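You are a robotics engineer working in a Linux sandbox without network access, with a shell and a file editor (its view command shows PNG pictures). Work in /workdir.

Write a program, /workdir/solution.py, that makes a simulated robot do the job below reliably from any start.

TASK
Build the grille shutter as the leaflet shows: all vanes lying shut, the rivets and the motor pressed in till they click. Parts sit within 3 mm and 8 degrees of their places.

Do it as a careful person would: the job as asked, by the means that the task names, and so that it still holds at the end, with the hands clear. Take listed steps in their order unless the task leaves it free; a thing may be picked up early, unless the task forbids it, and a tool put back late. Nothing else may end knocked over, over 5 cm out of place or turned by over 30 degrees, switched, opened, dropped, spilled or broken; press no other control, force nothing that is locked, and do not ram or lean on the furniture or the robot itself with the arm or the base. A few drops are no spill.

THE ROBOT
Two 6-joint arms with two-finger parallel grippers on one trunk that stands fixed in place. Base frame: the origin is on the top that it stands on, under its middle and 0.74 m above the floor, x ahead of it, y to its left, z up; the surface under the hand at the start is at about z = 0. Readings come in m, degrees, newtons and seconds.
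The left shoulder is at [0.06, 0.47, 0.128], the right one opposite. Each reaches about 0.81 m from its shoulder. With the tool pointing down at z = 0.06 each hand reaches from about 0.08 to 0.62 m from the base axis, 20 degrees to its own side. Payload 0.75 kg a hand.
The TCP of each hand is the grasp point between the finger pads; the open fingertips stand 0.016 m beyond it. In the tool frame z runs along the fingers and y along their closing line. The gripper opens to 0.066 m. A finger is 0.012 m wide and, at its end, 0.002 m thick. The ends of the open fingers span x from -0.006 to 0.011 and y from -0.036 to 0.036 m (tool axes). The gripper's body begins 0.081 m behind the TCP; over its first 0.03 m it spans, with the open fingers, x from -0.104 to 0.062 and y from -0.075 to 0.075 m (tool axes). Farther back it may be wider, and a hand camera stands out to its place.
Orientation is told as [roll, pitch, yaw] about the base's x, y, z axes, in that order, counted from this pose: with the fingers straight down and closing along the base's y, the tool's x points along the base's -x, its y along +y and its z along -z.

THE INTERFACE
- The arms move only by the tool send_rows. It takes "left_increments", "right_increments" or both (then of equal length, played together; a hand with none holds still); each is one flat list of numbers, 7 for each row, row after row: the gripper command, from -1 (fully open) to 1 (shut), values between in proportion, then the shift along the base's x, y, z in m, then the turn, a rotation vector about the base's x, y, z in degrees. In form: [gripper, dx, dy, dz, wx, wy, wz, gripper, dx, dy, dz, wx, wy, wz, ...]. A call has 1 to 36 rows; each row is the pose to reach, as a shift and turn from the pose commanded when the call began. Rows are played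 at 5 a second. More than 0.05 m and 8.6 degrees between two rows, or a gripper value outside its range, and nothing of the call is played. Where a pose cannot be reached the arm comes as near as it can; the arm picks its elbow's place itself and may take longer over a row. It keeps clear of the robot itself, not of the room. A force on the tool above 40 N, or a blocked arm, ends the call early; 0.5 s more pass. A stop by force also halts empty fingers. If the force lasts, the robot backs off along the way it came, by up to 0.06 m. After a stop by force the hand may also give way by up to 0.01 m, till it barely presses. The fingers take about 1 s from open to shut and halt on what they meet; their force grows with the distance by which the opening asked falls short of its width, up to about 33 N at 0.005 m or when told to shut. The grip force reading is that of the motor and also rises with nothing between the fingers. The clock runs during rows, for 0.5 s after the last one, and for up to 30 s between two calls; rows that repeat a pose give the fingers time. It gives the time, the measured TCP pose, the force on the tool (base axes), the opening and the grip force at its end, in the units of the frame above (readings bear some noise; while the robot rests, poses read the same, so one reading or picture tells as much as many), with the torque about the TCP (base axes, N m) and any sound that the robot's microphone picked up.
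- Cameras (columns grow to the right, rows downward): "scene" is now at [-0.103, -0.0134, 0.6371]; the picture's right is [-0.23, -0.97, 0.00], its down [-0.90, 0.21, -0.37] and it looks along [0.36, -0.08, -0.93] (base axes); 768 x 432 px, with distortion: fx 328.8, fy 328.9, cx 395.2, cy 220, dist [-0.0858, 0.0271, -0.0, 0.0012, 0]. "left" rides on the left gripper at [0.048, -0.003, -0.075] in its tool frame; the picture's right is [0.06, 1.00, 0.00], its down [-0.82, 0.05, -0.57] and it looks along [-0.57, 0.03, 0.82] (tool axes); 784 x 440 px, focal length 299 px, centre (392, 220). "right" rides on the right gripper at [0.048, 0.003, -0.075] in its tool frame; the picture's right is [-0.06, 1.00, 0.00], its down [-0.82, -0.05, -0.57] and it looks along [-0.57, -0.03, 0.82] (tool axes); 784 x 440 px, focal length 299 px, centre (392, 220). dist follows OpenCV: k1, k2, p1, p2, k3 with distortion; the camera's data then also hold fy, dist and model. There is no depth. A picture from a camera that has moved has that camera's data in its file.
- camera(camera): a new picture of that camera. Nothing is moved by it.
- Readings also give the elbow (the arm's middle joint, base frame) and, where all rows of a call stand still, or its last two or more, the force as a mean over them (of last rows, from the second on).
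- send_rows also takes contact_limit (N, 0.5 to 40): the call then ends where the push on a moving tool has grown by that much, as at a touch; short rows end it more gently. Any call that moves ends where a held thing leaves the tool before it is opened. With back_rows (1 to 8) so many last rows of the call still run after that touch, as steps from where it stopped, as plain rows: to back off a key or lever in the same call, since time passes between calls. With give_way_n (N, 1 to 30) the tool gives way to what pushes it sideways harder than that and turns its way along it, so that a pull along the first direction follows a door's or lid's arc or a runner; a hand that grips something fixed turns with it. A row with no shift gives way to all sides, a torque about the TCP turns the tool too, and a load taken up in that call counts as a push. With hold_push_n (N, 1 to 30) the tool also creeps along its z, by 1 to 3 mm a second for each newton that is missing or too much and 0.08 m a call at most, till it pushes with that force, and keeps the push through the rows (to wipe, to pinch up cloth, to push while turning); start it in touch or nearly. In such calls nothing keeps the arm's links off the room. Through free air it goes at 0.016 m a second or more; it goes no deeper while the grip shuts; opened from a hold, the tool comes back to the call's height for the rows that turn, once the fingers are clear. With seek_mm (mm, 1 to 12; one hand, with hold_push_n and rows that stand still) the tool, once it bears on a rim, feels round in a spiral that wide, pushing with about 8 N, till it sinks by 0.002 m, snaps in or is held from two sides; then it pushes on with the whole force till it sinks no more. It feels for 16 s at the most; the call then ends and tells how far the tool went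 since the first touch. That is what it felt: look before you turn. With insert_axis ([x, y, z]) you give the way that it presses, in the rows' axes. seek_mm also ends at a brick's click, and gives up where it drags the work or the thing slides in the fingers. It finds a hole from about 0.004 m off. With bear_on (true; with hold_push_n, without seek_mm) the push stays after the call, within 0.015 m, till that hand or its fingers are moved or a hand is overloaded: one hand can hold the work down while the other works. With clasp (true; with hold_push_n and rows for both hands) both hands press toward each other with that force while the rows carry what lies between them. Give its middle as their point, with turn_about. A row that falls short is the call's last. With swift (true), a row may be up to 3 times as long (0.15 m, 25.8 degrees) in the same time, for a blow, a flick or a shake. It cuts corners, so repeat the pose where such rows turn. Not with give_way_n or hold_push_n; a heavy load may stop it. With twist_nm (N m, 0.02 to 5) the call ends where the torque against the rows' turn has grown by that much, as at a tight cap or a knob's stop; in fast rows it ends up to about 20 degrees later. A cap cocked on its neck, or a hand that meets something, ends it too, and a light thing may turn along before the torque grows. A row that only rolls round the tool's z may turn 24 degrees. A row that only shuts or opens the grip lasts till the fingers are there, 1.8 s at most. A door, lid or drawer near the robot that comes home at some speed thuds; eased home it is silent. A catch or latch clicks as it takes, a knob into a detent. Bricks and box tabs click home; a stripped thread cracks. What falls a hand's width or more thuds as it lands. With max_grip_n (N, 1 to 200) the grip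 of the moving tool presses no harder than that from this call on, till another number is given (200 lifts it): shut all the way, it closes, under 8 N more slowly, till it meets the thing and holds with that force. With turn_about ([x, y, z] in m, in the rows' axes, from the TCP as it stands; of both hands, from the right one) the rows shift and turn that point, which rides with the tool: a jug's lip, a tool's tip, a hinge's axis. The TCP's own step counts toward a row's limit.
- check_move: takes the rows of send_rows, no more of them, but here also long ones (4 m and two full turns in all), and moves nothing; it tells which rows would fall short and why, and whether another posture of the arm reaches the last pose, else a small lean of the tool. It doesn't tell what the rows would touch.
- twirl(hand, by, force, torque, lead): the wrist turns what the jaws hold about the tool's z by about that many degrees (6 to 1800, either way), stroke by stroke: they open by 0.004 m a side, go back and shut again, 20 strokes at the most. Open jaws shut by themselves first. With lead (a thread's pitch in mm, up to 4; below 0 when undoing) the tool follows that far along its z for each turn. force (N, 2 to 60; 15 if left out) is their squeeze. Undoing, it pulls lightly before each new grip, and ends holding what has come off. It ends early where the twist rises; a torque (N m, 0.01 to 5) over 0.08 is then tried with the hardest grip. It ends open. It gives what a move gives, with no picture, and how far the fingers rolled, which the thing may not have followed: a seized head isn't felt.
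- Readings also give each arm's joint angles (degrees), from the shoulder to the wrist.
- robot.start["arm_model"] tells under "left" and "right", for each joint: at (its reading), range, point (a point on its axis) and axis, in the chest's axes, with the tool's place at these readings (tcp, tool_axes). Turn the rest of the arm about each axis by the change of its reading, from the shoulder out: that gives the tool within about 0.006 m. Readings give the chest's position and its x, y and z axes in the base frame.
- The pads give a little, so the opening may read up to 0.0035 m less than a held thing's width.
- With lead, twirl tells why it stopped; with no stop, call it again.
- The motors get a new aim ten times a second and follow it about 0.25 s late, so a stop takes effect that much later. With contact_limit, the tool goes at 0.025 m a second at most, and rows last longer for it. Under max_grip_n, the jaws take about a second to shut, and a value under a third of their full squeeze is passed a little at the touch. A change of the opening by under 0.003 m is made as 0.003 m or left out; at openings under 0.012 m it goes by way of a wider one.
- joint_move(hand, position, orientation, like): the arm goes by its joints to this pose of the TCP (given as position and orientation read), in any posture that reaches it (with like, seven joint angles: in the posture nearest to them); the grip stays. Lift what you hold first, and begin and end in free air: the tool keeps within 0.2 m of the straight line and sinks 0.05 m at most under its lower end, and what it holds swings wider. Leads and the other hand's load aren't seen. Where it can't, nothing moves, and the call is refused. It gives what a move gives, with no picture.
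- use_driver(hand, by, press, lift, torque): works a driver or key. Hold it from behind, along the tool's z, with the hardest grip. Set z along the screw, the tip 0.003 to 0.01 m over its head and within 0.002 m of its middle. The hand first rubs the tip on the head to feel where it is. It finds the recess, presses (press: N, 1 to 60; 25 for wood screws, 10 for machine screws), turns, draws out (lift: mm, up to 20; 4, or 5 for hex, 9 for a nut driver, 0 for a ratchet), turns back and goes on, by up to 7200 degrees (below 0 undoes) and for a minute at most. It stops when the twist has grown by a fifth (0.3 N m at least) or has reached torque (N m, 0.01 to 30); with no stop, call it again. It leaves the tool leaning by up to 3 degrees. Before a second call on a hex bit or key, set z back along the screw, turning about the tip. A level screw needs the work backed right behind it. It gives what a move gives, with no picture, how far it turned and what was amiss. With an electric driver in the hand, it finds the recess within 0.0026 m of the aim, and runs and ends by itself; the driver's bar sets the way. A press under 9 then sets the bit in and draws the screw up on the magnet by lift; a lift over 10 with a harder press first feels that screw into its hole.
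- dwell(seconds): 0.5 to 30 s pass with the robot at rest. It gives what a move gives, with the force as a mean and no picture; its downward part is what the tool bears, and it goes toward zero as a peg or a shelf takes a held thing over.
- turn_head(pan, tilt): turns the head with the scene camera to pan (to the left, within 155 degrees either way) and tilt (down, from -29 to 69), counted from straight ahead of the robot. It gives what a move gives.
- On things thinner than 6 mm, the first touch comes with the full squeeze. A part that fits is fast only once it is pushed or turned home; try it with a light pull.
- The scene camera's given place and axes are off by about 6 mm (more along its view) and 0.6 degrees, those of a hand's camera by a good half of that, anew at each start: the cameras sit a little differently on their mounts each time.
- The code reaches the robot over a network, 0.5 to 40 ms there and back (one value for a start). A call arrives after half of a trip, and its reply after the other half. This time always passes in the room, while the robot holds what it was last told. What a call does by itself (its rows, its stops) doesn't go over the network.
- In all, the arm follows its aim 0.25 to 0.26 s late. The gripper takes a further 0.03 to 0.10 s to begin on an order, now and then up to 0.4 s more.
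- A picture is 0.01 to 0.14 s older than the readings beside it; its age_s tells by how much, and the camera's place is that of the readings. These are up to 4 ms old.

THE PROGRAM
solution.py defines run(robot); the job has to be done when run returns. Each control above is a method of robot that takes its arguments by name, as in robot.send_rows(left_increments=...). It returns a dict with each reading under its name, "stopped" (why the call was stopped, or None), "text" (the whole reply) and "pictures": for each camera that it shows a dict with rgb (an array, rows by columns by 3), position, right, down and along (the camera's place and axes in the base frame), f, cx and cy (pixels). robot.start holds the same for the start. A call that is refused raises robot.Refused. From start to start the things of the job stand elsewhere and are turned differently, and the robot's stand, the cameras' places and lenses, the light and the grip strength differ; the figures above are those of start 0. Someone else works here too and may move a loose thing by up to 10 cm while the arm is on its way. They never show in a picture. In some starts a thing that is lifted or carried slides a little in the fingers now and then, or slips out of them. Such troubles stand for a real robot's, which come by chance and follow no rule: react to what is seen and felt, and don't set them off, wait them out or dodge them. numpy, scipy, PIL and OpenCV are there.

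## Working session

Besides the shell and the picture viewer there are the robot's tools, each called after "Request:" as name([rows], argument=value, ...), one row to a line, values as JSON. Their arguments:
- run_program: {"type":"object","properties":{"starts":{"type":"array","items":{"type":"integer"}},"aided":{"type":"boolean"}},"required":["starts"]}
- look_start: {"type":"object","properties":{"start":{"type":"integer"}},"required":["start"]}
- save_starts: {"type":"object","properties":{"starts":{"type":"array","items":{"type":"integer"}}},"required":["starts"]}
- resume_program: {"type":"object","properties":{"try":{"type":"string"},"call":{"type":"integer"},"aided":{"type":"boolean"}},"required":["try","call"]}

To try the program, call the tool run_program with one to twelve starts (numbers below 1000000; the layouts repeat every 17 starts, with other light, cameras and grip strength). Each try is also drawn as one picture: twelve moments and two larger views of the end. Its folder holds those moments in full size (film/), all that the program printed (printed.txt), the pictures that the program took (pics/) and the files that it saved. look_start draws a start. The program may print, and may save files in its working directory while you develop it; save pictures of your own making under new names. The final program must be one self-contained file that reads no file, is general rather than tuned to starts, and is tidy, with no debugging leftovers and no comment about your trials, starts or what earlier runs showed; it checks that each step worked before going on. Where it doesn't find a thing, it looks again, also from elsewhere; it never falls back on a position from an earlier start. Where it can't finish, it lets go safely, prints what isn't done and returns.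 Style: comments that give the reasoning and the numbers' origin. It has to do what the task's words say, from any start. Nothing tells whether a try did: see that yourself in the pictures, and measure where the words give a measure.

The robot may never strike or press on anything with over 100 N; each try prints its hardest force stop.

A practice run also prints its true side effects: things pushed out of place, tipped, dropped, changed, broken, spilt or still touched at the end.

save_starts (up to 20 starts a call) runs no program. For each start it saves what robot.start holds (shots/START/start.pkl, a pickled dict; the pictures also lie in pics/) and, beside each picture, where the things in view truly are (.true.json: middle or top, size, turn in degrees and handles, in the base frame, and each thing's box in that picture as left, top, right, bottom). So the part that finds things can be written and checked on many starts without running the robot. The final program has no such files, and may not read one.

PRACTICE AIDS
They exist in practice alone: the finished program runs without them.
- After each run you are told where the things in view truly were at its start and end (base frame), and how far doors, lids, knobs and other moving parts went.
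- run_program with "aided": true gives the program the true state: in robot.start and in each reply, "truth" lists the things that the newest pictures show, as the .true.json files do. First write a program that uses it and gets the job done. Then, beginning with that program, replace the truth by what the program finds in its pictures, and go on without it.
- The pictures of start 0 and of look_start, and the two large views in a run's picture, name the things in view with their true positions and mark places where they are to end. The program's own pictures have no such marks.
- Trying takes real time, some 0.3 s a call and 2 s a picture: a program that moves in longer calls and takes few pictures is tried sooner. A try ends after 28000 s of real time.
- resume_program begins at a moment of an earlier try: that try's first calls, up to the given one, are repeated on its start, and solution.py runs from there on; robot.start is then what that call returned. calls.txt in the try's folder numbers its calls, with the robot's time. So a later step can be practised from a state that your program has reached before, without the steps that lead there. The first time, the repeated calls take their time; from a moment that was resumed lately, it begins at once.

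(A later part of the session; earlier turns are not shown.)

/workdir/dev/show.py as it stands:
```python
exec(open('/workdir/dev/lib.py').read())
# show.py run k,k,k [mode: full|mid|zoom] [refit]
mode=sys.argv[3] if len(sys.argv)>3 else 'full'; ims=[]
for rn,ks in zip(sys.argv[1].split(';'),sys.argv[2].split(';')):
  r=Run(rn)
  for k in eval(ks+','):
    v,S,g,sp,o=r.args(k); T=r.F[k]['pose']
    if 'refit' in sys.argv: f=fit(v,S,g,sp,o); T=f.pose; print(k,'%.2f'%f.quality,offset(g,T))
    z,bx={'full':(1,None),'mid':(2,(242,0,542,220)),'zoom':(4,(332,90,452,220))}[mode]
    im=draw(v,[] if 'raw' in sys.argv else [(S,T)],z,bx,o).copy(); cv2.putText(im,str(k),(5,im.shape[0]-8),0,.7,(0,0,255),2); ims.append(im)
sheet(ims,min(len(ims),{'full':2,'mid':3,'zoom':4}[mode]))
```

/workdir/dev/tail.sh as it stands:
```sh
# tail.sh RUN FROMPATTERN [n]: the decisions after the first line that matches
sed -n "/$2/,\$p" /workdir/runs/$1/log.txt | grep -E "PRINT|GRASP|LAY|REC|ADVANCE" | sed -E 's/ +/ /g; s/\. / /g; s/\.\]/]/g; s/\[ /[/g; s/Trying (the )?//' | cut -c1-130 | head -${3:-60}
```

Request:
run_program(starts=[17,19,21,23,24,25,26,28], aided=true)

```text
start 17: the program ran to its end; ended at 946 s after 681 calls; force stops 0; side effects: none; picture: runs/030_start17/film.png
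truly, at the start (base frame, m): shutter frame middle [0.198, -0.048, 0.015], turned -98.0 degrees; drive vane middle [0.232, 0.151, 0.009], turned -62.0 degrees; shutter vane middle [0.253, 0.254, 0.009], turned -95.0 degrees; shutter vane middle [0.057, 0.142, 0.009], turned -77.0 degrees; shutter vane middle [0.06, 0.241, 0.009], turned -112.0 degrees; keeper bar middle [0.057, -0.314, 0.006], turned -84.0 degrees; keeper bar middle [-0.001, -0.259, 0.006], turned -102.0 degrees; push rivet middle [0.227, -0.286, 0.022], turned -112.0 degrees; push rivet middle [0.211, -0.327, 0.022], turned -112.0 degrees; shutter motor middle [0.32, -0.275, 0.018], turned -75.0 degrees; leaflet middle [0.472, 0.051, 0.133], turned -93.0 degrees; rivet holder middle [0.219, -0.306, 0.013], turned -112.0 degrees; parts bin middle [0.49, -0.55, 0.063], turned -87.0 degrees; parts bin middle [0.49, 0.45, 0.063], turned -93.0 degrees
truly, at the end (base frame, m): shutter frame middle [0.198, -0.048, 0.015], turned -99.0 degrees; drive vane middle [0.196, 0.017, 0.02], turned -98.0 degrees; shutter vane middle [0.169, -0.112, 0.02], turned -99.0 degrees; shutter vane middle [0.182, -0.025, 0.02], turned -99.0 degrees; shutter vane middle [0.175, -0.069, 0.02], turned -99.0 degrees; keeper bar middle [0.243, -0.041, 0.026], turned -99.0 degrees; keeper bar middle [0.12, -0.023, 0.026], turned -98.0 degrees; push rivet middle [0.119, -0.023, 0.028], turned -86.0 degrees; push rivet middle [0.05, -0.012, 0.008], turned -101.0 degrees; shutter motor middle [0.32, -0.275, 0.018], turned -75.0 degrees; rivet holder middle [0.22, -0.305, 0.013], turned -111.0 degrees; parts bin middle [0.49, -0.55, 0.063], turned -87.0 degrees; leaflet middle [0.472, 0.051, 0.133], turned -93.0 degrees
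Trying the drive vane again: TEST DROP at [198. 113. 121.]
Trying the near keeper bar again: TEST DROP at [138. -98. 114.]
Trying the far keeper bar again: TEST DROP at [  57. -216.   75.]
Trying the near rivet again: TEST DROP at [124. -20.  79.]
Trying the far rivet again: the rivet is no longer where it lay
Trying the far rivet again: there is no way to grip it
Trying the far rivet again: right hand out of reach, approached as far as the arm can
Trying the far rivet again: the rivet is no longer where it lay
Trying the far rivet again: there is no way to grip it
Trying the far rivet again: left hand out of reach, approached as far as the arm can
Trying the far rivet again: left hand out of reach, approached as far as the arm can
Trying the far rivet again: left hand out of reach, approached as far as the arm can
Trying the far rivet again: left hand out of reach, approached as far as the arm can
Trying the far rivet again: left hand out of reach, approached as far as the arm can
Trying the far rivet again: left hand out of reach, approached as far as the arm can
Trying the far rivet again: left hand out of reach, approached as far as the arm can
Giving up: the far rivet could not be fitted
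Could not clear the hands: left hand out of reach, approached as far as the arm can
Could not clear the hands: left hand out of reach, approached as far as the arm can
Not done: the far rivet, the motor
calls 681 cpu 191

start 19: the program ran to its end; ended at 926 s after 731 calls; force stops 0; side effects: none; picture: runs/030_start19/film.png
truly, at the start (base frame, m): shutter frame middle [0.207, -0.071, 0.015], turned -93.0 degrees; drive vane middle [0.287, 0.12, 0.009], turned -115.0 degrees; shutter vane middle [0.294, 0.248, 0.009], turned -102.0 degrees; shutter vane middle [0.015, 0.156, 0.009], turned -80.0 degrees; shutter vane middle [0.027, 0.248, 0.009], turned -77.0 degrees; keeper bar middle [0.004, -0.309, 0.006], turned -56.0 degrees; keeper bar middle [0.136, -0.283, 0.006], turned -79.0 degrees; push rivet middle [0.209, -0.23, 0.022], turned -81.0 degrees; push rivet middle [0.216, -0.273, 0.022], turned -81.0 degrees; shutter motor middle [0.338, -0.273, 0.018], turned -76.0 degrees; leaflet middle [0.495, -0.14, 0.133], turned -89.0 degrees; rivet holder middle [0.213, -0.251, 0.013], turned -81.0 degrees; parts bin middle [0.49, 0.45, 0.063], turned -93.0 degrees
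truly, at the end (base frame, m): shutter frame middle [0.204, -0.057, 0.015], turned -102.0 degrees; drive vane middle [0.206, 0.008, 0.02], turned -103.0 degrees; shutter vane middle [0.171, -0.119, 0.02], turned -102.0 degrees; shutter vane middle [0.188, -0.033, 0.02], turned -102.0 degrees; shutter vane middle [0.18, -0.076, 0.02], turned -102.0 degrees; keeper bar middle [0.248, -0.053, 0.026], turned -102.0 degrees; keeper bar middle [0.127, -0.027, 0.026], turned -102.0 degrees; push rivet middle [0.127, -0.027, 0.028], turned -88.0 degrees; push rivet middle [0.248, -0.053, 0.028], turned -70.0 degrees; shutter motor middle [0.294, 0.004, 0.022], turned -103.0 degrees; rivet holder middle [0.213, -0.252, 0.013], turned -81.0 degrees; parts bin middle [0.49, 0.45, 0.063], turned -93.0 degrees; leaflet middle [0.495, -0.14, 0.133], turned -89.0 degrees; parts bin middle [0.49, -0.55, 0.063], turned -87.0 degrees
Trying the drive vane again: the drive vane is no longer where it lay
Trying the drive vane again: the drive vane is no longer where it lay
Trying grey vane 1 again: TEST DROP at [-15. 169.  91.]
Trying grey vane 2 again: TEST DROP at [151.  59. 113.]
Trying grey vane 3 again: TEST DROP at [269. 269.  84.]
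Trying the far keeper bar again: TEST DROP at [ -22. -277.   62.]
Trying the motor again: TEST DROP at [283.  11.  61.]
Trying the motor again: stopped in row 6 (right hand): the held thing left the tool
The shutter is built.
calls 731 cpu 140

start 21: the program ran to its end; ended at 885 s after 702 calls; force stops 0; side effects: none; picture: runs/030_start21/film.png
truly, at the start (base frame, m): shutter frame middle [0.218, 0.04, 0.015], turned -75.0 degrees; drive vane middle [0.327, 0.259, 0.009], turned -84.0 degrees; shutter vane middle [0.342, 0.348, 0.009], turned -72.0 degrees; shutter vane middle [0.011, 0.126, 0.009], turned -89.0 degrees; shutter vane middle [0.048, 0.242, 0.009], turned -115.0 degrees; keeper bar middle [-0.005, -0.183, 0.006], turned -114.0 degrees; keeper bar middle [0.136, -0.19, 0.006], turned -117.0 degrees; push rivet middle [0.231, -0.152, 0.022], turned -76.0 degrees; push rivet middle [0.242, -0.195, 0.022], turned -76.0 degrees; shutter motor middle [0.311, -0.194, 0.018], turned -97.0 degrees; leaflet middle [0.478, -0.051, 0.133], turned -95.0 degrees; rivet holder middle [0.237, -0.173, 0.013], turned -76.0 degrees; parts bin middle [0.49, 0.55, 0.063], turned -93.0 degrees
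truly, at the end (base frame, m): shutter frame middle [0.235, -0.008, 0.015], turned -110.0 degrees; drive vane middle [0.246, 0.056, 0.02], turned -110.0 degrees; shutter vane middle [0.209, -0.024, 0.02], turned -110.0 degrees; shutter vane middle [0.225, 0.017, 0.02], turned -110.0 degrees; shutter vane middle [0.194, -0.066, 0.02], turned -110.0 degrees; keeper bar middle [0.163, 0.032, 0.026], turned -110.0 degrees; keeper bar middle [0.28, -0.011, 0.026], turned -110.0 degrees; push rivet middle [0.28, -0.01, 0.028], turned 104.0 degrees; push rivet middle [0.163, 0.032, 0.028], turned -59.0 degrees; shutter motor middle [0.333, 0.041, 0.022], turned -110.0 degrees; rivet holder middle [0.236, -0.176, 0.013], turned -76.0 degrees; parts bin middle [0.49, -0.45, 0.063], turned -87.0 degrees; parts bin middle [0.49, 0.55, 0.063], turned -93.0 degrees; leaflet middle [0.478, -0.051, 0.133], turned -95.0 degrees
Trying the drive vane again: TEST DROP at [224.  73. 119.]
Trying grey vane 2 again: TEST DROP at [243. 128. 115.]
Trying the far keeper bar again: TEST DROP at [187. -97. 115.]
Trying the near rivet again: TEST DROP at [187.   0. 111.]
The shutter is built.
calls 702 cpu 121

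start 23: the program ran to its end; ended at 820 s after 629 calls; force stops 0; side effects: none; picture: runs/030_start23/film.png
truly, at the start (base frame, m): shutter frame middle [0.178, -0.076, 0.015], turned -101.0 degrees; drive vane middle [0.251, 0.13, 0.009], turned -90.0 degrees; shutter vane middle [0.229, 0.251, 0.009], turned -123.0 degrees; shutter vane middle [0.027, 0.129, 0.009], turned -108.0 degrees; shutter vane middle [0.048, 0.261, 0.009], turned -86.0 degrees; keeper bar middle [0.007, -0.298, 0.006], turned -65.0 degrees; keeper bar middle [0.102, -0.327, 0.006], turned -99.0 degrees; push rivet middle [0.223, -0.262, 0.022], turned -114.0 degrees; push rivet middle [0.206, -0.302, 0.022], turned -114.0 degrees; shutter motor middle [0.331, -0.212, 0.018], turned -78.0 degrees; leaflet middle [0.486, -0.071, 0.133], turned -86.0 degrees; rivet holder middle [0.214, -0.282, 0.013], turned -114.0 degrees; parts bin middle [0.49, -0.55, 0.063], turned -87.0 degrees; parts bin middle [0.49, 0.45, 0.063], turned -93.0 degrees
truly, at the end (base frame, m): shutter frame middle [0.19, -0.055, 0.015], turned -104.0 degrees; drive vane middle [0.194, 0.01, 0.02], turned -104.0 degrees; shutter vane middle [0.153, -0.116, 0.02], turned -104.0 degrees; shutter vane middle [0.176, -0.031, 0.02], turned -104.0 degrees; shutter vane middle [0.166, -0.074, 0.02], turned -104.0 degrees; keeper bar middle [0.114, -0.022, 0.026], turned -104.0 degrees; keeper bar middle [0.234, -0.053, 0.026], turned -104.0 degrees; push rivet middle [0.234, -0.053, 0.028], turned -106.0 degrees; push rivet middle [0.114, -0.023, 0.028], turned -77.0 degrees; shutter motor middle [0.282, 0.003, 0.022], turned -105.0 degrees; rivet holder middle [0.214, -0.283,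 0.013], turned -114.0 degrees; parts bin middle [0.49, 0.45, 0.063], turned -93.0 degrees; parts bin middle [0.49, -0.55, 0.063], turned -87.0 degrees; leaflet middle [0.486, -0.071, 0.133], turned -86.0 degrees
Trying the drive vane again: TEST DROP at [172.  30. 120.]
Trying grey vane 2 again: TEST DROP at [138.  80. 114.]
Trying the far keeper bar again: TEST DROP at [ 135. -212.  113.]
Trying the motor again: TEST DROP at [239.  14.  91.]
Trying the motor again: the motor is no longer where it lay
The shutter is built.
calls 629 cpu 140

start 24: the program ran to its end; ended at 1058 s after 771 calls; force stops 0; side effects: none; picture: runs/030_start24/film.png
truly, at the start (base frame, m): shutter frame middle [0.198, -0.036, 0.015], turned -113.0 degrees; drive vane middle [0.269, 0.165, 0.009], turned -107.0 degrees; shutter vane middle [0.245, 0.28, 0.009], turned -69.0 degrees; shutter vane middle [0.09, 0.151, 0.009], turned -80.0 degrees; shutter vane middle [0.025, 0.24, 0.009], turned -80.0 degrees; keeper bar middle [0.032, -0.272, 0.006], turned -98.0 degrees; keeper bar middle [0.092, -0.277, 0.006], turned -100.0 degrees; push rivet middle [0.187, -0.29, 0.022], turned -63.0 degrees; push rivet middle [0.207, -0.329, 0.022], turned -63.0 degrees; shutter motor middle [0.293, -0.295, 0.018], turned -73.0 degrees; leaflet middle [0.471, 0.005, 0.133], turned -90.0 degrees; rivet holder middle [0.197, -0.31, 0.013], turned -63.0 degrees; parts bin middle [0.49, -0.55, 0.063], turned -87.0 degrees; parts bin middle [0.49, 0.45, 0.063], turned -93.0 degrees
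truly, at the end (base frame, m): shutter frame middle [0.192, -0.043, 0.015], turned -111.0 degrees; drive vane middle [0.205, 0.022, 0.02], turned -111.0 degrees; shutter vane middle [0.18, -0.016, 0.02], turned -111.0 degrees; shutter vane middle [0.164, -0.058, 0.02], turned -111.0 degrees; shutter vane middle [0.15, -0.099, 0.02], turned -111.0 degrees; keeper bar middle [0.121, -0.001, 0.026], turned 69.0 degrees; keeper bar middle [0.237, -0.046, 0.026], turned -111.0 degrees; push rivet middle [0.121, -0.001, 0.028], turned -44.0 degrees; push rivet middle [0.149, -0.011, 0.023], turned 87.0 degrees; shutter motor middle [0.293, -0.295, 0.018], turned -73.0 degrees; rivet holder middle [0.199, -0.309, 0.013], turned -62.0 degrees; parts bin middle [0.49, 0.45, 0.063], turned -93.0 degrees; parts bin middle [0.49, -0.55, 0.063], turned -87.0 degrees; leaflet middle [0.471, 0.005, 0.133], turned -90.0 degrees
Trying the drive vane again: TEST DROP at [242. 153. 122.]
Trying the near keeper bar again: TEST DROP at [152. -78. 114.]
Trying the near keeper bar again: the keeper bar is no longer where it lay
Trying the near rivet again: TEST DROP at [130.  12.  81.]
Trying the far rivet again: something is in the fingers' way
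Trying the far rivet again: something is in the fingers' way
Trying the far rivet again: something is in the fingers' way
Trying the far rivet again: something is in the fingers' way
Trying the far rivet again: something is in the fingers' way
Trying the far rivet again: something is in the fingers' way
Trying the far rivet again: something is in the fingers' way
Trying the far rivet again: something is in the fingers' way
Trying the far rivet again: something is in the fingers' way
Trying the far rivet again: something is in the fingers' way
Trying the far rivet again: something is in the fingers' way
Trying the far rivet again: the right hand does not get to its place
Giving up: the far rivet could not be fitted
Not done: the far rivet, the motor
calls 771 cpu 179

start 25: the program ran to its end; ended at 766 s after 633 calls; force stops 0; side effects: none; picture: runs/030_start25/film.png
truly, at the start (base frame, m): shutter frame middle [0.18, -0.068, 0.015], turned -84.0 degrees; drive vane middle [0.179, 0.144, 0.009], turned -90.0 degrees; shutter vane middle [0.278, 0.271, 0.009], turned -85.0 degrees; shutter vane middle [0.016, 0.151, 0.009], turned -88.0 degrees; shutter vane middle [0.064, 0.283, 0.009], turned -74.0 degrees; keeper bar middle [-0.002, -0.286, 0.006], turned -102.0 degrees; keeper bar middle [0.115, -0.322, 0.006], turned -79.0 degrees; push rivet middle [0.214, -0.276, 0.022], turned -116.0 degrees; push rivet middle [0.194, -0.316, 0.022], turned -116.0 degrees; shutter motor middle [0.308, -0.272, 0.018], turned -115.0 degrees; leaflet middle [0.469, 0.037, 0.133], turned -91.0 degrees; rivet holder middle [0.204, -0.296, 0.013], turned -116.0 degrees
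truly, at the end (base frame, m): shutter frame middle [0.189, -0.038, 0.015], turned -88.0 degrees; drive vane middle [0.175, 0.025, 0.02], turned -88.0 degrees; shutter vane middle [0.173, -0.107, 0.02], turned -88.0 degrees; shutter vane middle [0.17, -0.019, 0.02], turned -88.0 degrees; shutter vane middle [0.171, -0.063, 0.02], turned -88.0 degrees; keeper bar middle [0.107, -0.028, 0.026], turned -88.0 degrees; keeper bar middle [0.231, -0.023, 0.026], turned -88.0 degrees; push rivet middle [0.231, -0.024, 0.028], turned -114.0 degrees; push rivet middle [0.107, -0.028, 0.028], turned -87.0 degrees; shutter motor middle [0.261, 0.043, 0.022], turned -88.0 degrees; rivet holder middle [0.205, -0.297, 0.013], turned -116.0 degrees; parts bin middle [0.49, 0.45, 0.063], turned -93.0 degrees; parts bin middle [0.49, -0.55, 0.063], turned -87.0 degrees; leaflet middle [0.469, 0.037, 0.133], turned -91.0 degrees
Trying the drive vane again: TEST DROP at [152.  38.  57.]
Trying grey vane 1 again: TEST DROP at [ 78. 146. 112.]
Trying the near keeper bar again: TEST DROP at [  -4. -287.   92.]
Trying the motor again: stopped in row 7 (right hand): the held thing left the tool
The shutter is built.
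calls 633 cpu 98

start 26: the program ran to its end; ended at 963 s after 711 calls; force stops 0; side effects: none; picture: runs/030_start26/film.png
truly, at the start (base frame, m): shutter frame middle [0.171, -0.016, 0.015], turned -91.0 degrees; drive vane middle [0.26, 0.15, 0.009], turned -78.0 degrees; shutter vane middle [0.226, 0.279, 0.009], turned -104.0 degrees; shutter vane middle [0.039, 0.156, 0.009], turned -87.0 degrees; shutter vane middle [0.063, 0.266, 0.009], turned -116.0 degrees; keeper bar middle [0.01, -0.284, 0.006], turned -69.0 degrees; keeper bar middle [0.104, -0.244, 0.006], turned -103.0 degrees; push rivet middle [0.185, -0.249, 0.022], turned -89.0 degrees; push rivet middle [0.185, -0.293, 0.022], turned -89.0 degrees; shutter motor middle [0.333, -0.297, 0.018], turned -74.0 degrees; leaflet middle [0.468, 0.028, 0.133], turned -89.0 degrees; rivet holder middle [0.185, -0.271, 0.013], turned -89.0 degrees; parts bin middle [0.49, -0.55, 0.063], turned -87.0 degrees; parts bin middle [0.49, 0.45, 0.063], turned -93.0 degrees
truly, at the end (base frame, m): shutter frame middle [0.197, -0.014, 0.015], turned -91.0 degrees; drive vane middle [0.185, 0.05, 0.02], turned -91.0 degrees; shutter vane middle [0.176, -0.082, 0.02], turned -91.0 degrees; shutter vane middle [0.177, 0.006, 0.02], turned -91.0 degrees; shutter vane middle [0.176, -0.038, 0.02], turned -91.0 degrees; keeper bar middle [0.239, -0.002, 0.026], turned -91.0 degrees; keeper bar middle [0.116, 0.0, 0.026], turned -91.0 degrees; push rivet middle [0.115, 0.0, 0.028], turned -98.0 degrees; push rivet middle [0.239, -0.002, 0.028], turned -85.0 degrees; shutter motor middle [0.273, 0.064, 0.022], turned -92.0 degrees; rivet holder middle [0.185, -0.271, 0.013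], turned -90.0 degrees; parts bin middle [0.49, 0.45, 0.063], turned -93.0 degrees; parts bin middle [0.49, -0.55, 0.063], turned -87.0 degrees; leaflet middle [0.476, 0.029, 0.133], turned -89.0 degrees
Trying the drive vane again: the drive vane is no longer where it lay
Trying grey vane 3 again: TEST DROP at [155. -72. 113.]
Trying the near keeper bar again: TEST DROP at [  93. -245.  115.]
Trying the far keeper bar again: TEST DROP at [  -6. -276.   92.]
Trying the motor again: TEST DROP at [234.  16.  92.]
The shutter is built.
calls 711 cpu 220

start 28: the program ran to its end; ended at 1375 s after 1027 calls; force stops 0; side effects: none; picture: runs/030_start28/film.png
truly, at the start (base frame, m): shutter frame middle [0.189, -0.074, 0.015], turned -93.0 degrees; drive vane middle [0.239, 0.147, 0.009], turned -56.0 degrees; shutter vane middle [0.227, 0.285, 0.009], turned -109.0 degrees; shutter vane middle [0.03, 0.119, 0.009], turned -104.0 degrees; shutter vane middle [0.026, 0.233, 0.009], turned -109.0 degrees; keeper bar middle [0.042, -0.212, 0.006], turned -91.0 degrees; keeper bar middle [0.116, -0.323, 0.006], turned -95.0 degrees; push rivet middle [0.183, -0.267, 0.022], turned -84.0 degrees; push rivet middle [0.187, -0.311, 0.022], turned -84.0 degrees; shutter motor middle [0.28, -0.313, 0.018], turned -55.0 degrees; leaflet middle [0.486, -0.135, 0.133], turned -85.0 degrees; rivet holder middle [0.185, -0.289, 0.013], turned -84.0 degrees; parts bin middle [0.49, -0.55, 0.063], turned -87.0 degrees
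truly, at the end (base frame, m): shutter frame middle [0.191, -0.054, 0.015], turned -105.0 degrees; drive vane middle [0.196, 0.011, 0.02], turned -105.0 degrees; shutter vane middle [0.167, -0.072, 0.02], turned -105.0 degrees; shutter vane middle [0.178, -0.03, 0.02], turned -105.0 degrees; shutter vane middle [0.156, -0.115, 0.02], turned -105.0 degrees; keeper bar middle [0.116, -0.02, 0.026], turned -105.0 degrees; keeper bar middle [0.236, -0.052, 0.026], turned -105.0 degrees; push rivet middle [0.115, -0.021, 0.028], turned -75.0 degrees; push rivet middle [0.235, -0.052, 0.028], turned -68.0 degrees; shutter motor middle [0.283, 0.004, 0.022], turned -105.0 degrees; rivet holder middle [0.185, -0.29, 0.013], turned -84.0 degrees; parts bin middle [0.49, 0.45, 0.063], turned -93.0 degrees; parts bin middle [0.49, -0.55, 0.063], turned -87.0 degrees; leaflet middle [0.499, -0.136, 0.133], turned -88.0 degrees
Trying the drive vane again: TEST DROP at [179.  31. 121.]
Trying grey vane 1 again: TEST DROP at [168.  -8. 118.]
Trying grey vane 2 again: TEST DROP at [160. -56. 112.]
Trying grey vane 3 again: the vane is no longer where it lay
Trying grey vane 3 again: it is nowhere to be seen within reach
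Trying the near keeper bar again: TEST DROP at [  40. -212.  114.]
Trying the far rivet again: TEST DROP at [207. -86. 110.]
Trying the motor again: TEST DROP at [243.  18.  90.]
Trying the motor again: stopped in row 6 (left hand): the held thing left the tool
The shutter is built.
calls 1027 cpu 349
```

```bash
cd /workdir; sh dev/tail.sh 030_start17 "ADVANCE.*the far rivet" 150 | grep -v "CHECK" | cut -c1-200 | head -130
```

```text
ADVANCE 504 the far rivet
 REC F125 pic511 rivet 50 fits [68 -12 22] None
 REC F126 pic515 rivet 40 fits [134 -18 22] None
 REC F127 pic527 rivet 8 fits [66 -2 22] None
 REC F128 pic531 rivet 58 fits [124 -28 22] q0.72 like 1.73 [60.2 -21.7 17.2] 83 up [0.08 0.78 0.63]
 GRASP rivet right 22 [60 -22 17] -97 up [-0.1 -0.8 0.6] lean 21
PRINT far rivet again: the rivet is no longer where it lay
ADVANCE 547 the far rivet
 REC F131 pic555 rivet 50 fits [68 -12 22] None
 REC F132 pic559 rivet 40 fits [134 -18 22] None
 REC F133 pic571 rivet 8 fits [66 -2 22] None
 REC F134 pic575 rivet 58 fits [124 -28 22] q0.70 like 1.54 [63.5 -17.7 8.5] -98 up [-0.14 0.55 -0.83]
PRINT far rivet again: there is no way to grip it
ADVANCE 582 the far rivet
 REC F136 pic586 rivet 40 fits [66 -18 12] q0.69 like 1.07 [56.9 -17.1 8.1] 81 up [0.01 1 -0.02]
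 GRASP rivet right 8 [57 -17 8] -99 up [-0 -1 -0] lean 23
PRINT far rivet again: right hand out of reach, approached as far as the arm can
ADVANCE 613 the far rivet
 REC F139 pic620 rivet 46 fits [68 -10 22] q0.90 like 0.65 [65.6 -9 17.7] 103 up [-0.03 0.77 0.63]
 GRASP rivet right 1 [66 -9 18] -77 up [0 -0.8 0.6] lean 29
PRINT far rivet again: the rivet is no longer where it lay
ADVANCE 636 the far rivet
 REC F142 pic643 rivet 40 fits [63 -10 15] q0.75 like 0.65 [60.4 -13.5 12.1] -172 up [-0 -0.01 -1 ]
PRINT far rivet again: there is no way to grip it
ADVANCE 652 the far rivet
 REC F144 pic659 rivet 40 fits [60 -13 16] q0.72 like 0.87 [58.2 -11.7 8.2] 79 up [-0.01 1 -0.01]
 GRASP rivet left 8 [58 -12 8] -101 up [0 -1 -0] lean 23
PRINT far rivet again: left hand out of reach, approached as far as the arm can
PRINT far rivet again: left hand out of reach, approached as far as the arm can
PRINT far rivet again: left hand out of reach, approached as far as the arm can
PRINT far rivet again: left hand out of reach, approached as far as the arm can
PRINT far rivet again: left hand out of reach, approached as far as the arm can
PRINT far rivet again: left hand out of reach, approached as far as the arm can
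PRINT far rivet again: left hand out of reach, approached as far as the arm can
PRINT Giving up: the far rivet could not be fitted
PRINT Could not clear the hands: left hand out of reach, approached as far as the arm can
PRINT Could not clear the hands: left hand out of reach, approached as far as the arm can
PRINT Not done: the far rivet, the motor
```

```bash
cd /workdir; awk '/^ADVANCE 582/{f=1} f' runs/030_start17/log.txt | cut -c1-330 | grep -v "SEAT" | (head -22; echo ...; tail -32); python dev/show.py 030_start17 125,128,136,139,142,144 full
```

```text
ADVANCE 582 the far rivet
c584 t776 r follow<move<travel 12 [144.  -89.2 111.5] [ 0.2 -0.1 44.8] F [-0.7, -4.6, 0.4] w66.0 0.0 
c585 t777 r rest<travel<go 1 [144.  -89.1 111.5] [ 0.2 -0.1 44.8] F [0.2, -4.4, -0.4] w66.0 0.2 
  REC F136 pic586 rivet 40 fits [ 66. -18.  12.] q0.69 like 1.07 [ 56.9 -17.1   8.1] 81 up [ 0.01  1.   -0.02]
  GRASP rivet right 8 [ 57. -17.   8.] -99 up [-0. -1. -0.] lean 23
c589 t792 r follow<move<travel 18 [ 78.7 -20.8  76.7] [ 0.7 23.4 -8.8] F [0.5, 0.6, 2.0] w66.0 0.0 
c590 t793 r rest<travel<go 1 [ 78.7 -20.6  75.8] [ 0.7 23.4 -8.8] F [0.2, 0.6, 3.1] w66.0 0.0 
c591 t793 r rest<travel<go 1 [ 78.7 -20.6  75.6] [ 0.7 23.4 -8.8] F [0.5, 0.3, 2.8] w66.0 0.1 
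c592 t794 r follow<move<grasp 2 [ 79.3 -20.1  41.8] [ 0.3 23.5 -9.1] F [-0.7, 0.6, 2.3] w40.0 0.0 
c593 t795 r follow<settle<grasp 1 [ 79.2 -21.4  37.9] [ 0.4 23.6 -9.3] F [0.0, 1.9, 1.6] w40.0 0.0 
   F137 pic594 grasp<fetch<advance rivet q0.63 d [ 0.29  1.65 -0.9  -0.05 -0.17 -0.  ] at [ 55.98 -17.26   6.48] -99.3
c595 t796 r follow<lower<grasp 3 [ 75.8 -21.   29.6] [ 0.4 23.5 -9.4] F [0.4, 0.8, 1.8] w30.0 0.0 
c596 t797 r follow<lower<grasp 1 [ 74.  -20.6  27.9] [ 0.3 23.5 -9.3] F [-0.1, -2.2, 0.8] w30.0 0.2 
c597 t798 r follow<lower<grasp 3 [ 70.2 -19.7  21.7] [ 0.9 23.5 -9. ] F [1.3, 0.5, 2.7] w30.0 0.0 
c598 t799 r follow<lower<grasp 1 [ 69.2 -18.5  19.9] [ 0.4 23.7 -8.9] F [-1.8, -6.7, 0.6] w30.0 0.2 
c599 t800 r follow<settle<grasp 1 [ 68.9 -20.8  17.6] [ 0.2 23.6 -9.1] F [0.3, -0.4, 2.2] w30.0 0.1 
c600 t801 r follow<settle<grasp 1 [ 69.4 -19.1  18.5] [ 0.2 23.3 -9.3] F [0.0, -3.2, 0.4] w30.0 0.1 
c601 t802 r fingers<grasp<fetch 3 [ 69.3 -18.8  18.7] [ 0.2 23.3 -9.3] F [-1.0, -4.6, 1.6] w14.4 33.1 
c602 t803 r follow<move<lift 8 [ 69.5 -18.4  19.1] [ 0.3 23.3 -9.3] F [-0.8, -3.9, -0.6] w14.4 32.6 {'right hand out of reach, approached as far as the arm can': "row 1 (row 1: the arm would meet the robot's body; short by 0.014 m and 1.0 degrees)"}
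PRINT Trying the far rivet again: right hand out of reach, approached as far as the arm can
c603 t804 r fingers<release<let_go 3 [ 69.4 -18.2  19.3] [ 0.3 23.3 -9.3] F [-0.4, -2.1, -0.2] w24.4 0.1 
c604 t806 r follow<move<release 4 [ 78.9 -21.5  34. ] [-0.9 23.5 -9.8] F [0.0, 0.6, -3.7] w24.4 0.1 
...
664 t933 l follow<move<travel 18 [ 79.8 -16.8  77.2] [ -0.5  23.3 -11.6] F [-0.5, -1.7, 2.0] w66.0 0.0 
c665 t934 l rest<travel<go 1 [ 79.5 -16.8  76.4] [ -0.5  23.3 -11.6] F [-0.6, -1.1, 2.8] w66.0 0.0 
c666 t935 l rest<travel<go 1 [ 79.5 -16.7  76.2] [ -0.5  23.3 -11.6] F [0.8, -1.6, 2.7] w66.0 0.0 
c667 t936 l follow<move<grasp 2 [ 80.4 -16.   41.6] [ -0.1  23.2 -11. ] F [0.1, -2.0, 1.5] w40.0 0.0 
c668 t936 l follow<settle<grasp 1 [ 79.7 -15.7  39. ] [ -0.2  23.3 -11. ] F [-0.2, -2.1, 2.8] w40.0 0.0 
   F145 pic669 grasp<fetch<advance rivet q0.61 d [ 0.47  1.36 -1.41 -0.04 -0.06 -0.  ] at [ 56.76 -11.9    6.85] -100.8
c670 t938 l follow<lower<grasp 3 [ 76.5 -15.2  30.2] [ -0.6  23.3 -10.9] F [1.1, -1.1, 2.1] w30.0 0.0 
c671 t939 l follow<lower<grasp 3 [ 71.2 -15.3  20. ] [ -0.7  23.3 -10.8] F [0.4, -2.4, 2.8] w30.0 0.0 
c672 t939 l follow<settle<grasp 1 [ 70.6 -13.5  17.7] [ -0.4  23.4 -10.7] F [0.7, -0.8, 1.0] w30.0 0.0 
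c673 t940 l follow<settle<grasp 1 [ 69.5 -11.3  17.1] [  0.2  23.9 -10.6] F [-0.6, 8.9, 1.1] w30.0 0.0 {'left hand out of reach, approached as far as the arm can': "row 1 (row 1: the arm would meet the robot's body; short by 0.004 m and 1.0 degrees)"}
PRINT Trying the far rivet again: left hand out of reach, approached as far as the arm can
c674 t941 l follow<move<lift 6 [ 69.4 -11.4  17.1] [  0.2  23.9 -10.7] F [-0.7, 6.8, 1.3] w30.0 0.0 {'left hand out of reach, approached as far as the arm can': "row 1 (row 1: the arm would meet the robot's body; short by 0.018 m and 1.0 degrees)"}
PRINT Trying the far rivet again: left hand out of reach, approached as far as the arm can
c675 t942 l follow<move<lift 6 [ 69.4 -11.4  16.6] [  0.2  23.9 -10.7] F [-1.4, 8.7, 0.4] w30.0 0.0 {'left hand out of reach, approached as far as the arm can': "row 1 (row 1: the arm would meet the robot's body; short by 0.007 m and 0.0 degrees)"}
PRINT Trying the far rivet again: left hand out of reach, approached as far as the arm can
c676 t942 l follow<move<lift 6 [ 69.3 -11.5  16.6] [  0.2  23.9 -10.7] F [-0.8, 8.9, 0.1] w30.0 0.0 {'left hand out of reach, approached as far as the arm can': "row 1 (row 1: the arm would meet the robot's body; short by 0.006 m and 0.0 degrees)"}
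PRINT Trying the far rivet again: left hand out of reach, approached as far as the arm can
c677 t943 l follow<move<lift 6 [ 69.3 -11.7  16.7] [  0.2  23.9 -10.7] F [-0.9, 9.2, 0.7] w30.0 0.0 {'left hand out of reach, approached as far as the arm can': "row 1 (row 1: the arm would meet the robot's body; short by 0.007 m and 0.0 degrees)"}
PRINT Trying the far rivet again: left hand out of reach, approached as far as the arm can
c678 t944 l follow<move<lift 6 [ 69.3 -11.8  16.7] [  0.2  23.9 -10.7] F [-1.1, 8.0, 0.6] w30.0 0.0 {'left hand out of reach, approached as far as the arm can': "row 1 (row 1: the arm would meet the robot's body; short by 0.007 m and 0.0 degrees)"}
PRINT Trying the far rivet again: left hand out of reach, approached as far as the arm can
c679 t944 l follow<move<lift 6 [ 69.3 -12.1  16.7] [  0.2  23.9 -10.8] F [-0.5, 7.1, 0.5] w30.0 0.1 {'left hand out of reach, approached as far as the arm can': "row 1 (row 1: the arm would meet the robot's body; short by 0.007 m and 0.0 degrees)"}
PRINT Trying the far rivet again: left hand out of reach, approached as far as the arm can
PRINT Giving up: the far rivet could not be fitted
c680 t945 l follow<move<lift 6 [ 69.3 -12.2  16.7] [  0.2  23.9 -10.8] F [-0.9, 7.3, 0.7] w30.0 0.0 {'left hand out of reach, approached as far as the arm can': "row 1 (row 1: the arm would meet the robot's body; short by 0.007 m and 0.0 degrees)"}
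PRINT Could not clear the hands: left hand out of reach, approached as far as the arm can
c681 t946 l follow<move<travel 26 [ 69.3 -12.3  16.8] [  0.2  23.9 -10.8] F [-2.0, 6.7, -0.3] w30.0 0.0 {'left hand out of reach, approached as far as the arm can': "row 1 (row 1: the arm would meet the robot's body; short by 0.027 m and 0.0 degrees)"}
PRINT Could not clear the hands: left hand out of reach, approached as far as the arm can
PRINT Not done: the far rivet, the motor
```

View /workdir/dev/a.png

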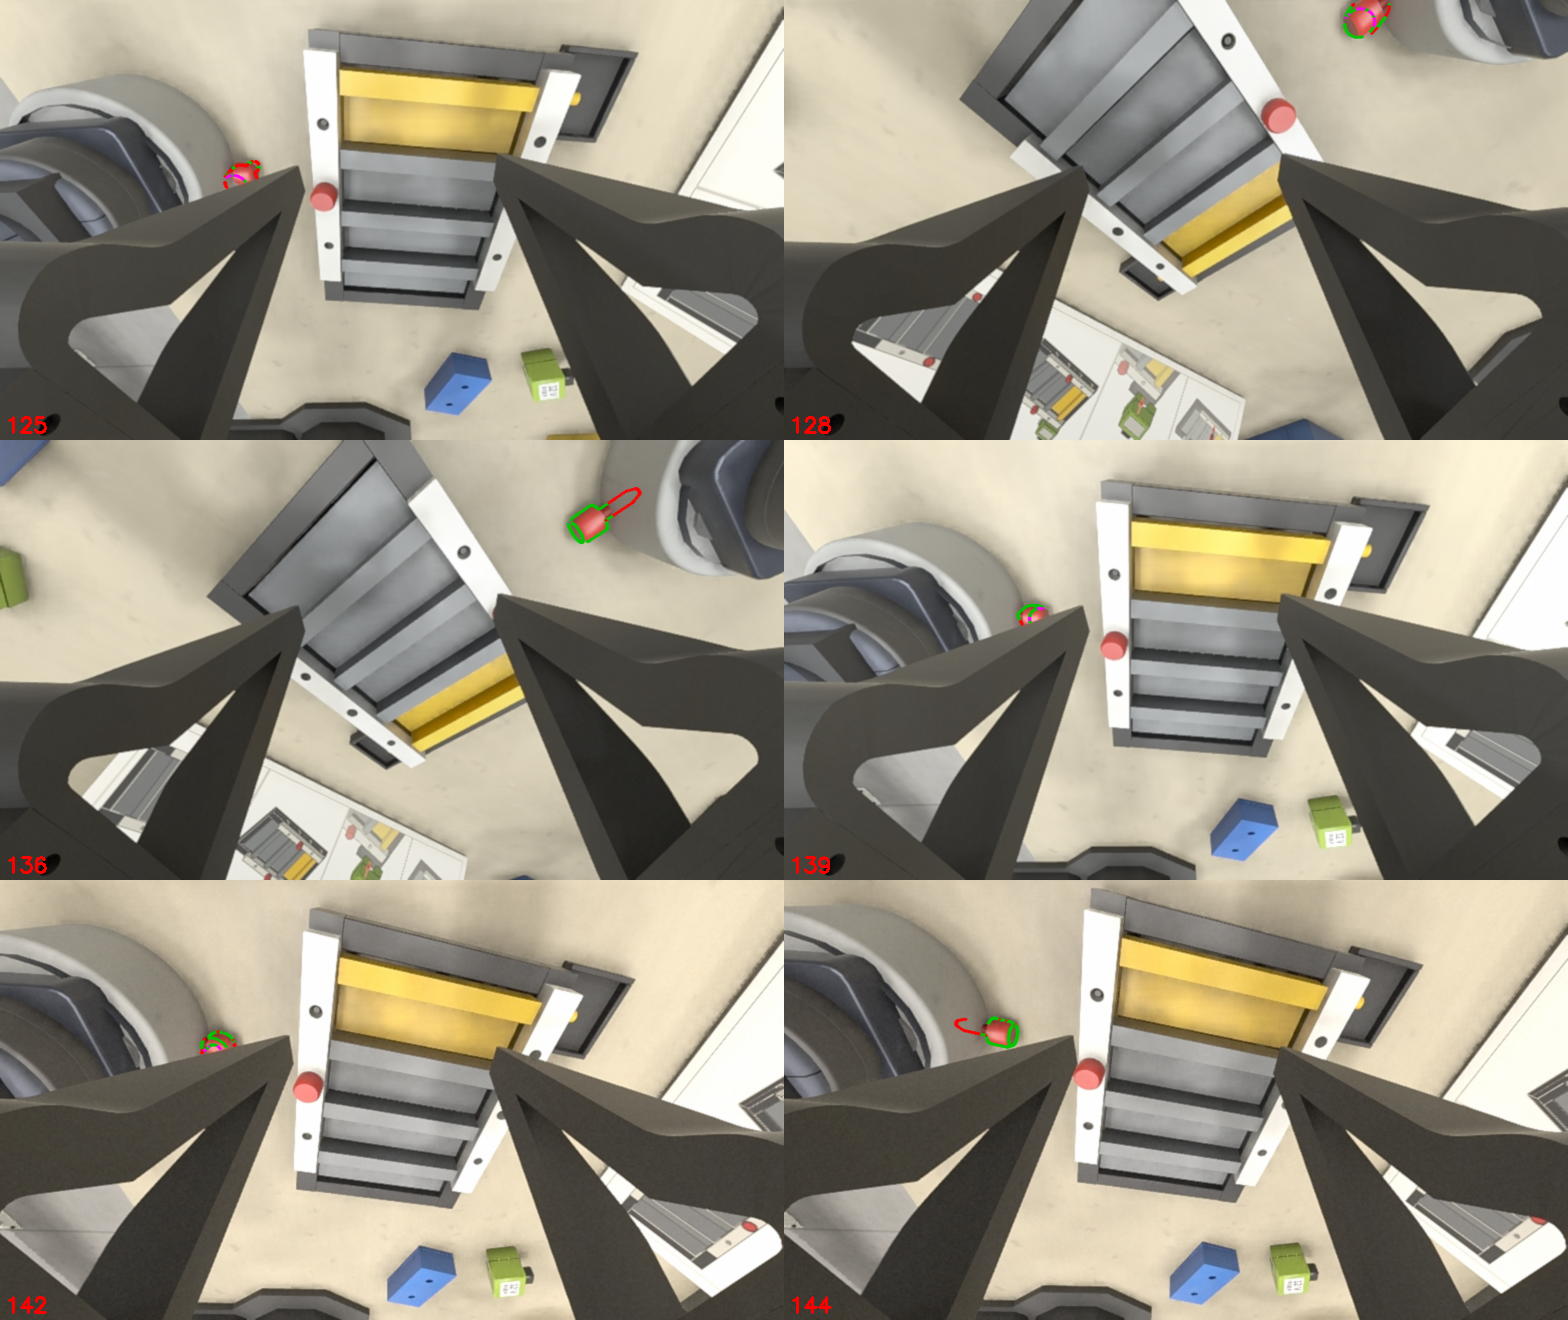

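```bash
cd /workdir; sh dev/tail.sh 030_start24 "ADVANCE.*the far rivet" 150 | grep -v "CHECK" | cut -c1-200 | head -60;  awk '/^ADVANCE.*the far rivet/{f=1} f' runs/030_start24/log.txt | cut -c1-160 | grep -v "SEAT\|CHECK" | sed -n 5,22p
```

```text
ADVANCE 510 the far rivet
 REC F134 pic517 rivet 32 fits [166 -18 22] q1.00 like 1.93 [160.6 -9.5 21.3] 42 up [0 1 0.01]
 GRASP rivet right 21 [161 -10 21] -138 up [-0 -1 0] lean 30
PRINT far rivet again: something is in the fingers' way
ADVANCE 535 the far rivet
 REC F137 pic539 rivet 32 fits [158 -7 21] q0.98 like 1.57 [165.3 -4.5 21 ] 44 up [-0 1 -0.03]
 GRASP rivet right 21 [165 -5 21] -136 up [0.3 -1 -0 ] lean 35
PRINT far rivet again: something is in the fingers' way
ADVANCE 557 the far rivet
 REC F140 pic561 rivet 32 fits [163 -2 21] q1.00 like 1.96 [161 -10.6 21 ] 52 up [-0 1 0.01]
 GRASP rivet right 24 [161 -11 21] 52 up [-0.3 1 0 ] lean 40
PRINT far rivet again: something is in the fingers' way
ADVANCE 578 the far rivet
 REC F143 pic582 rivet 32 fits [158 -8 21] q0.98 like 1.56 [165.2 -3.4 21 ] 49 up [-0 1 0]
 GRASP rivet right 21 [165 -3 21] -131 up [-0.3 -1 0 ] lean 34
PRINT far rivet again: something is in the fingers' way
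ADVANCE 600 the far rivet
 REC F146 pic604 rivet 32 fits [162 -1 21] q1.00 like 1.89 [164.8 -5.3 20.9] 50 up [0 1 0.01]
 GRASP rivet right 24 [165 -5 21] 50 up [0 1 0] lean 37
PRINT far rivet again: something is in the fingers' way
ADVANCE 622 the far rivet
 REC F149 pic626 rivet 32 fits [162 -3 21] q1.00 like 2.04 [156.7 -12 20.9] 86 up [-0 1 0.01]
 GRASP rivet right 21 [157 -12 21] -94 up [0 -1 0] lean 31
PRINT far rivet again: something is in the fingers' way
ADVANCE 643 the far rivet
 REC F152 pic647 rivet 32 fits [153 -12 21] q1.00 like 1.68 [156.8 -7.6 20.9] 86 up [0 1 0.02]
 GRASP rivet right 21 [157 -8 21] -93 up [-0.3 -1 0 ] lean 33
PRINT far rivet again: something is in the fingers' way
ADVANCE 664 the far rivet
 REC F155 pic668 rivet 32 fits [153 -7 21] q1.00 like 1.75 [156.1 -7.7 20.9] 87 up [0 1 0.02]
 GRASP rivet right 24 [156 -8 21] 87 up [0 1 0] lean 37
PRINT far rivet again: something is in the fingers' way
ADVANCE 687 the far rivet
 REC F158 pic691 rivet 32 fits [152 -7 21] q0.99 like 1.70 [156.3 -2 21 ] 87 up [0 1 0.02]
 GRASP rivet right 24 [156 -2 21] 87 up [0.3 1 0 ] lean 39
PRINT far rivet again: something is in the fingers' way
ADVANCE 708 the far rivet
 REC F161 pic712 rivet 32 fits [152 -2 21] q1.00 like 1.83 [155.4 -8.5 20.9] 86 up [-0 1 0.02]
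 GRASP rivet right 10 [155 -8 21] -94 up [0.3 -1 0 ] lean 15
PRINT far rivet again: something is in the fingers' way
ADVANCE 730 the far rivet
 REC F164 pic734 rivet 32 fits [151 -8 21] q1.00 like 1.77 [155.3 -8.6 21 ] 86 up [0 1 0.03]
 GRASP rivet right 10 [155 -9 21] -94 up [-0 -1 0] lean 1
PRINT far rivet again: something is in the fingers' way
ADVANCE 753 the far rivet
 REC F167 pic757 rivet 32 fits [151 -8 21] q0.99 like 1.74 [155.6 -8 20.9] 86 up [0 1 0.02]
 GRASP rivet right 10 [156 -8 21] -93 up [-0.3 -1 0 ] lean 15
PRINT far rivet again: the right hand does not get to its place
PRINT Giving up: the far rivet could not be fitted
PRINT Not done: the far rivet, the motor
  SURVEY 513 rivet [('0.40', 173.0, -17.0, 45), ('0.24', 144.0, 3.0, 82)]
c515 t636 r follow<move<travel 20 [169.4 -20.7 122.1] [0.2 0.3 0.3] F [-2.0, -6.8, 0.0] w66.0 0.2 
c516 t637 r rest<travel<go 1 [169.4 -20.6 122.1] [0.2 0.3 0.3] F [-1.3, -5.7, -0.8] w66.0 0.0 
  REC F134 pic517 rivet 32 fits [166. -18.  22.] q1.00 like 1.93 [160.6  -9.5  21.3] 42 up [0.   1.   0.01]
  GRASP rivet right 21 [161. -10.  21.] -138 up [-0. -1.  0.] lean 30
c520 t644 r follow<move<travel 14 [180.8 -30.2  89.3] [  0.5  30.8 -47.5] F [0.5, 1.4, 2.4] w66.0 0.1 
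c521 t645 r rest<travel<go 1 [181.  -30.1  89. ] [  0.5  30.8 -47.5] F [0.3, 1.1, 2.5] w66.0 0.1 
c522 t646 r follow<move<grasp 2 [179.  -29.6  53.5] [  0.2  30.6 -47.7] F [0.9, 0.4, 2.2] w40.0 0.1 
c523 t647 r follow<settle<grasp 1 [178.1 -29.9  51.1] [  0.3  30.9 -47.9] F [-0.1, 0.6, 2.7] w40.0 0.0 
   F135 pic524 grasp<set_in<fetch rivet q0.97 d [-0.11 -0.43 -0.05 -0.51 -0.3   0.  ] at [160.68  -9.44  21.72] -137.8
c525 t648 r follow<lower<grasp 3 [176.  -25.3  43.8] [  0.6  30.8 -47.7] F [-3.0, -5.3, 0.5] w30.0 0.0 
c526 t649 r follow<lower<grasp 1 [175.  -24.3  43.7] [  0.4  30.9 -47.6] F [-2.2, -5.5, 3.9] w30.0 0.6 
c527 t650 r follow<lower<grasp 3 [176.2 -18.   43.1] [  1.   32.  -48.1] F [1.5, -1.6, 9.9] w29.8 0.0 
PRINT Trying the far rivet again: something is in the fingers' way
c528 t652 r follow<move<lift 6 [174.9 -16.8  82.4] [  1.3  32.2 -47.6] F [0.1, 0.4, -3.6] w30.0 0.1 
c529 t657 r follow<move<travel 21 [ 258.4 -360.8  200.9] [ 0.  -0.5 -0.5] F [1.2, 0.5, -1.6] w66.0 0.0 
c530 t657 r rest<travel<park 1 [ 258.4 -360.9  201. ] [ 0.  -0.5 -0.5] F [1.6, 0.9, -2.4] w66.0 0.1 
  SURVEY 531 shutter [('0.76', 183.0, -34.0, -112)]
```

```bash
cd /workdir; python dev/show.py 030_start24 134,135,164,165 full hand; awk '/^ADVANCE 730/{f=1} f' runs/030_start24/log.txt | cut -c1-160 | grep -v "SEAT\|CHECK" | sed -n 5,18p
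```

```text
  GRASP rivet right 10 [155.  -9.  21.] -94 up [-0. -1.  0.] lean 1
c737 t1007 r follow<move<travel 12 [161.9  -8.9  92.9] [ 0.4 -1.  -3.5] F [-0.5, -0.6, 2.2] w66.0 0.1 
c738 t1008 r rest<travel<go 1 [161.9  -9.1  91.3] [ 0.3 -1.  -3.5] F [-0.2, -0.2, 1.5] w66.0 0.1 
c739 t1009 r rest<travel<go 1 [161.8  -9.1  91.2] [ 0.3 -1.  -3.5] F [0.7, -0.3, 2.2] w66.0 0.1 
c740 t1010 r follow<move<grasp 2 [162.1  -7.9  58. ] [ 0.1 -1.  -3.6] F [0.7, 0.8, 1.4] w40.0 0.0 
c741 t1010 r follow<settle<grasp 1 [162.2  -9.5  52.4] [ 0.2 -1.2 -3.6] F [0.9, 1.2, 0.9] w40.0 0.0 
   F165 pic742 grasp<fetch<advance rivet q1.00 d [ 0.49 -0.74 -0.16 -0.19 -0.49 -0.  ] at [155.1   -9.11  21.69] -93.3
c743 t1011 r follow<lower<grasp 2 [163.1  -9.5  47.6] [ 0.  -1.4 -3.4] F [-0.4, 1.3, 1.0] w30.0 0.1 
c744 t1012 r follow<lower<grasp 1 [163.1  -9.4  45.5] [ 0.  -1.4 -3.4] F [-0.1, 0.3, 3.0] w30.0 0.0 
c745 t1013 r follow<lower<grasp 2 [163.5  -8.   43.8] [ 0.5 -1.5 -3.4] F [-0.1, 0.4, 12.9] w29.4 0.1 
PRINT Trying the far rivet again: something is in the fingers' way
c746 t1015 r follow<move<lift 6 [163.3  -7.9  82.3] [ 0.6 -1.3 -3.3] F [0.6, 0.6, -4.4] w30.0 0.1 
c747 t1020 r follow<move<travel 21 [ 260.  -361.1  201.8] [ 0.1 -0.5 -0.1] F [3.3, 3.0, 0.9] w66.0 0.1 
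c748 t1020 r rest<travel<park 1 [ 259.9 -361.1  201.7] [ 0.1 -0.5 -0.1] F [3.2, 1.9, 1.0] w66.0 0.0 
```

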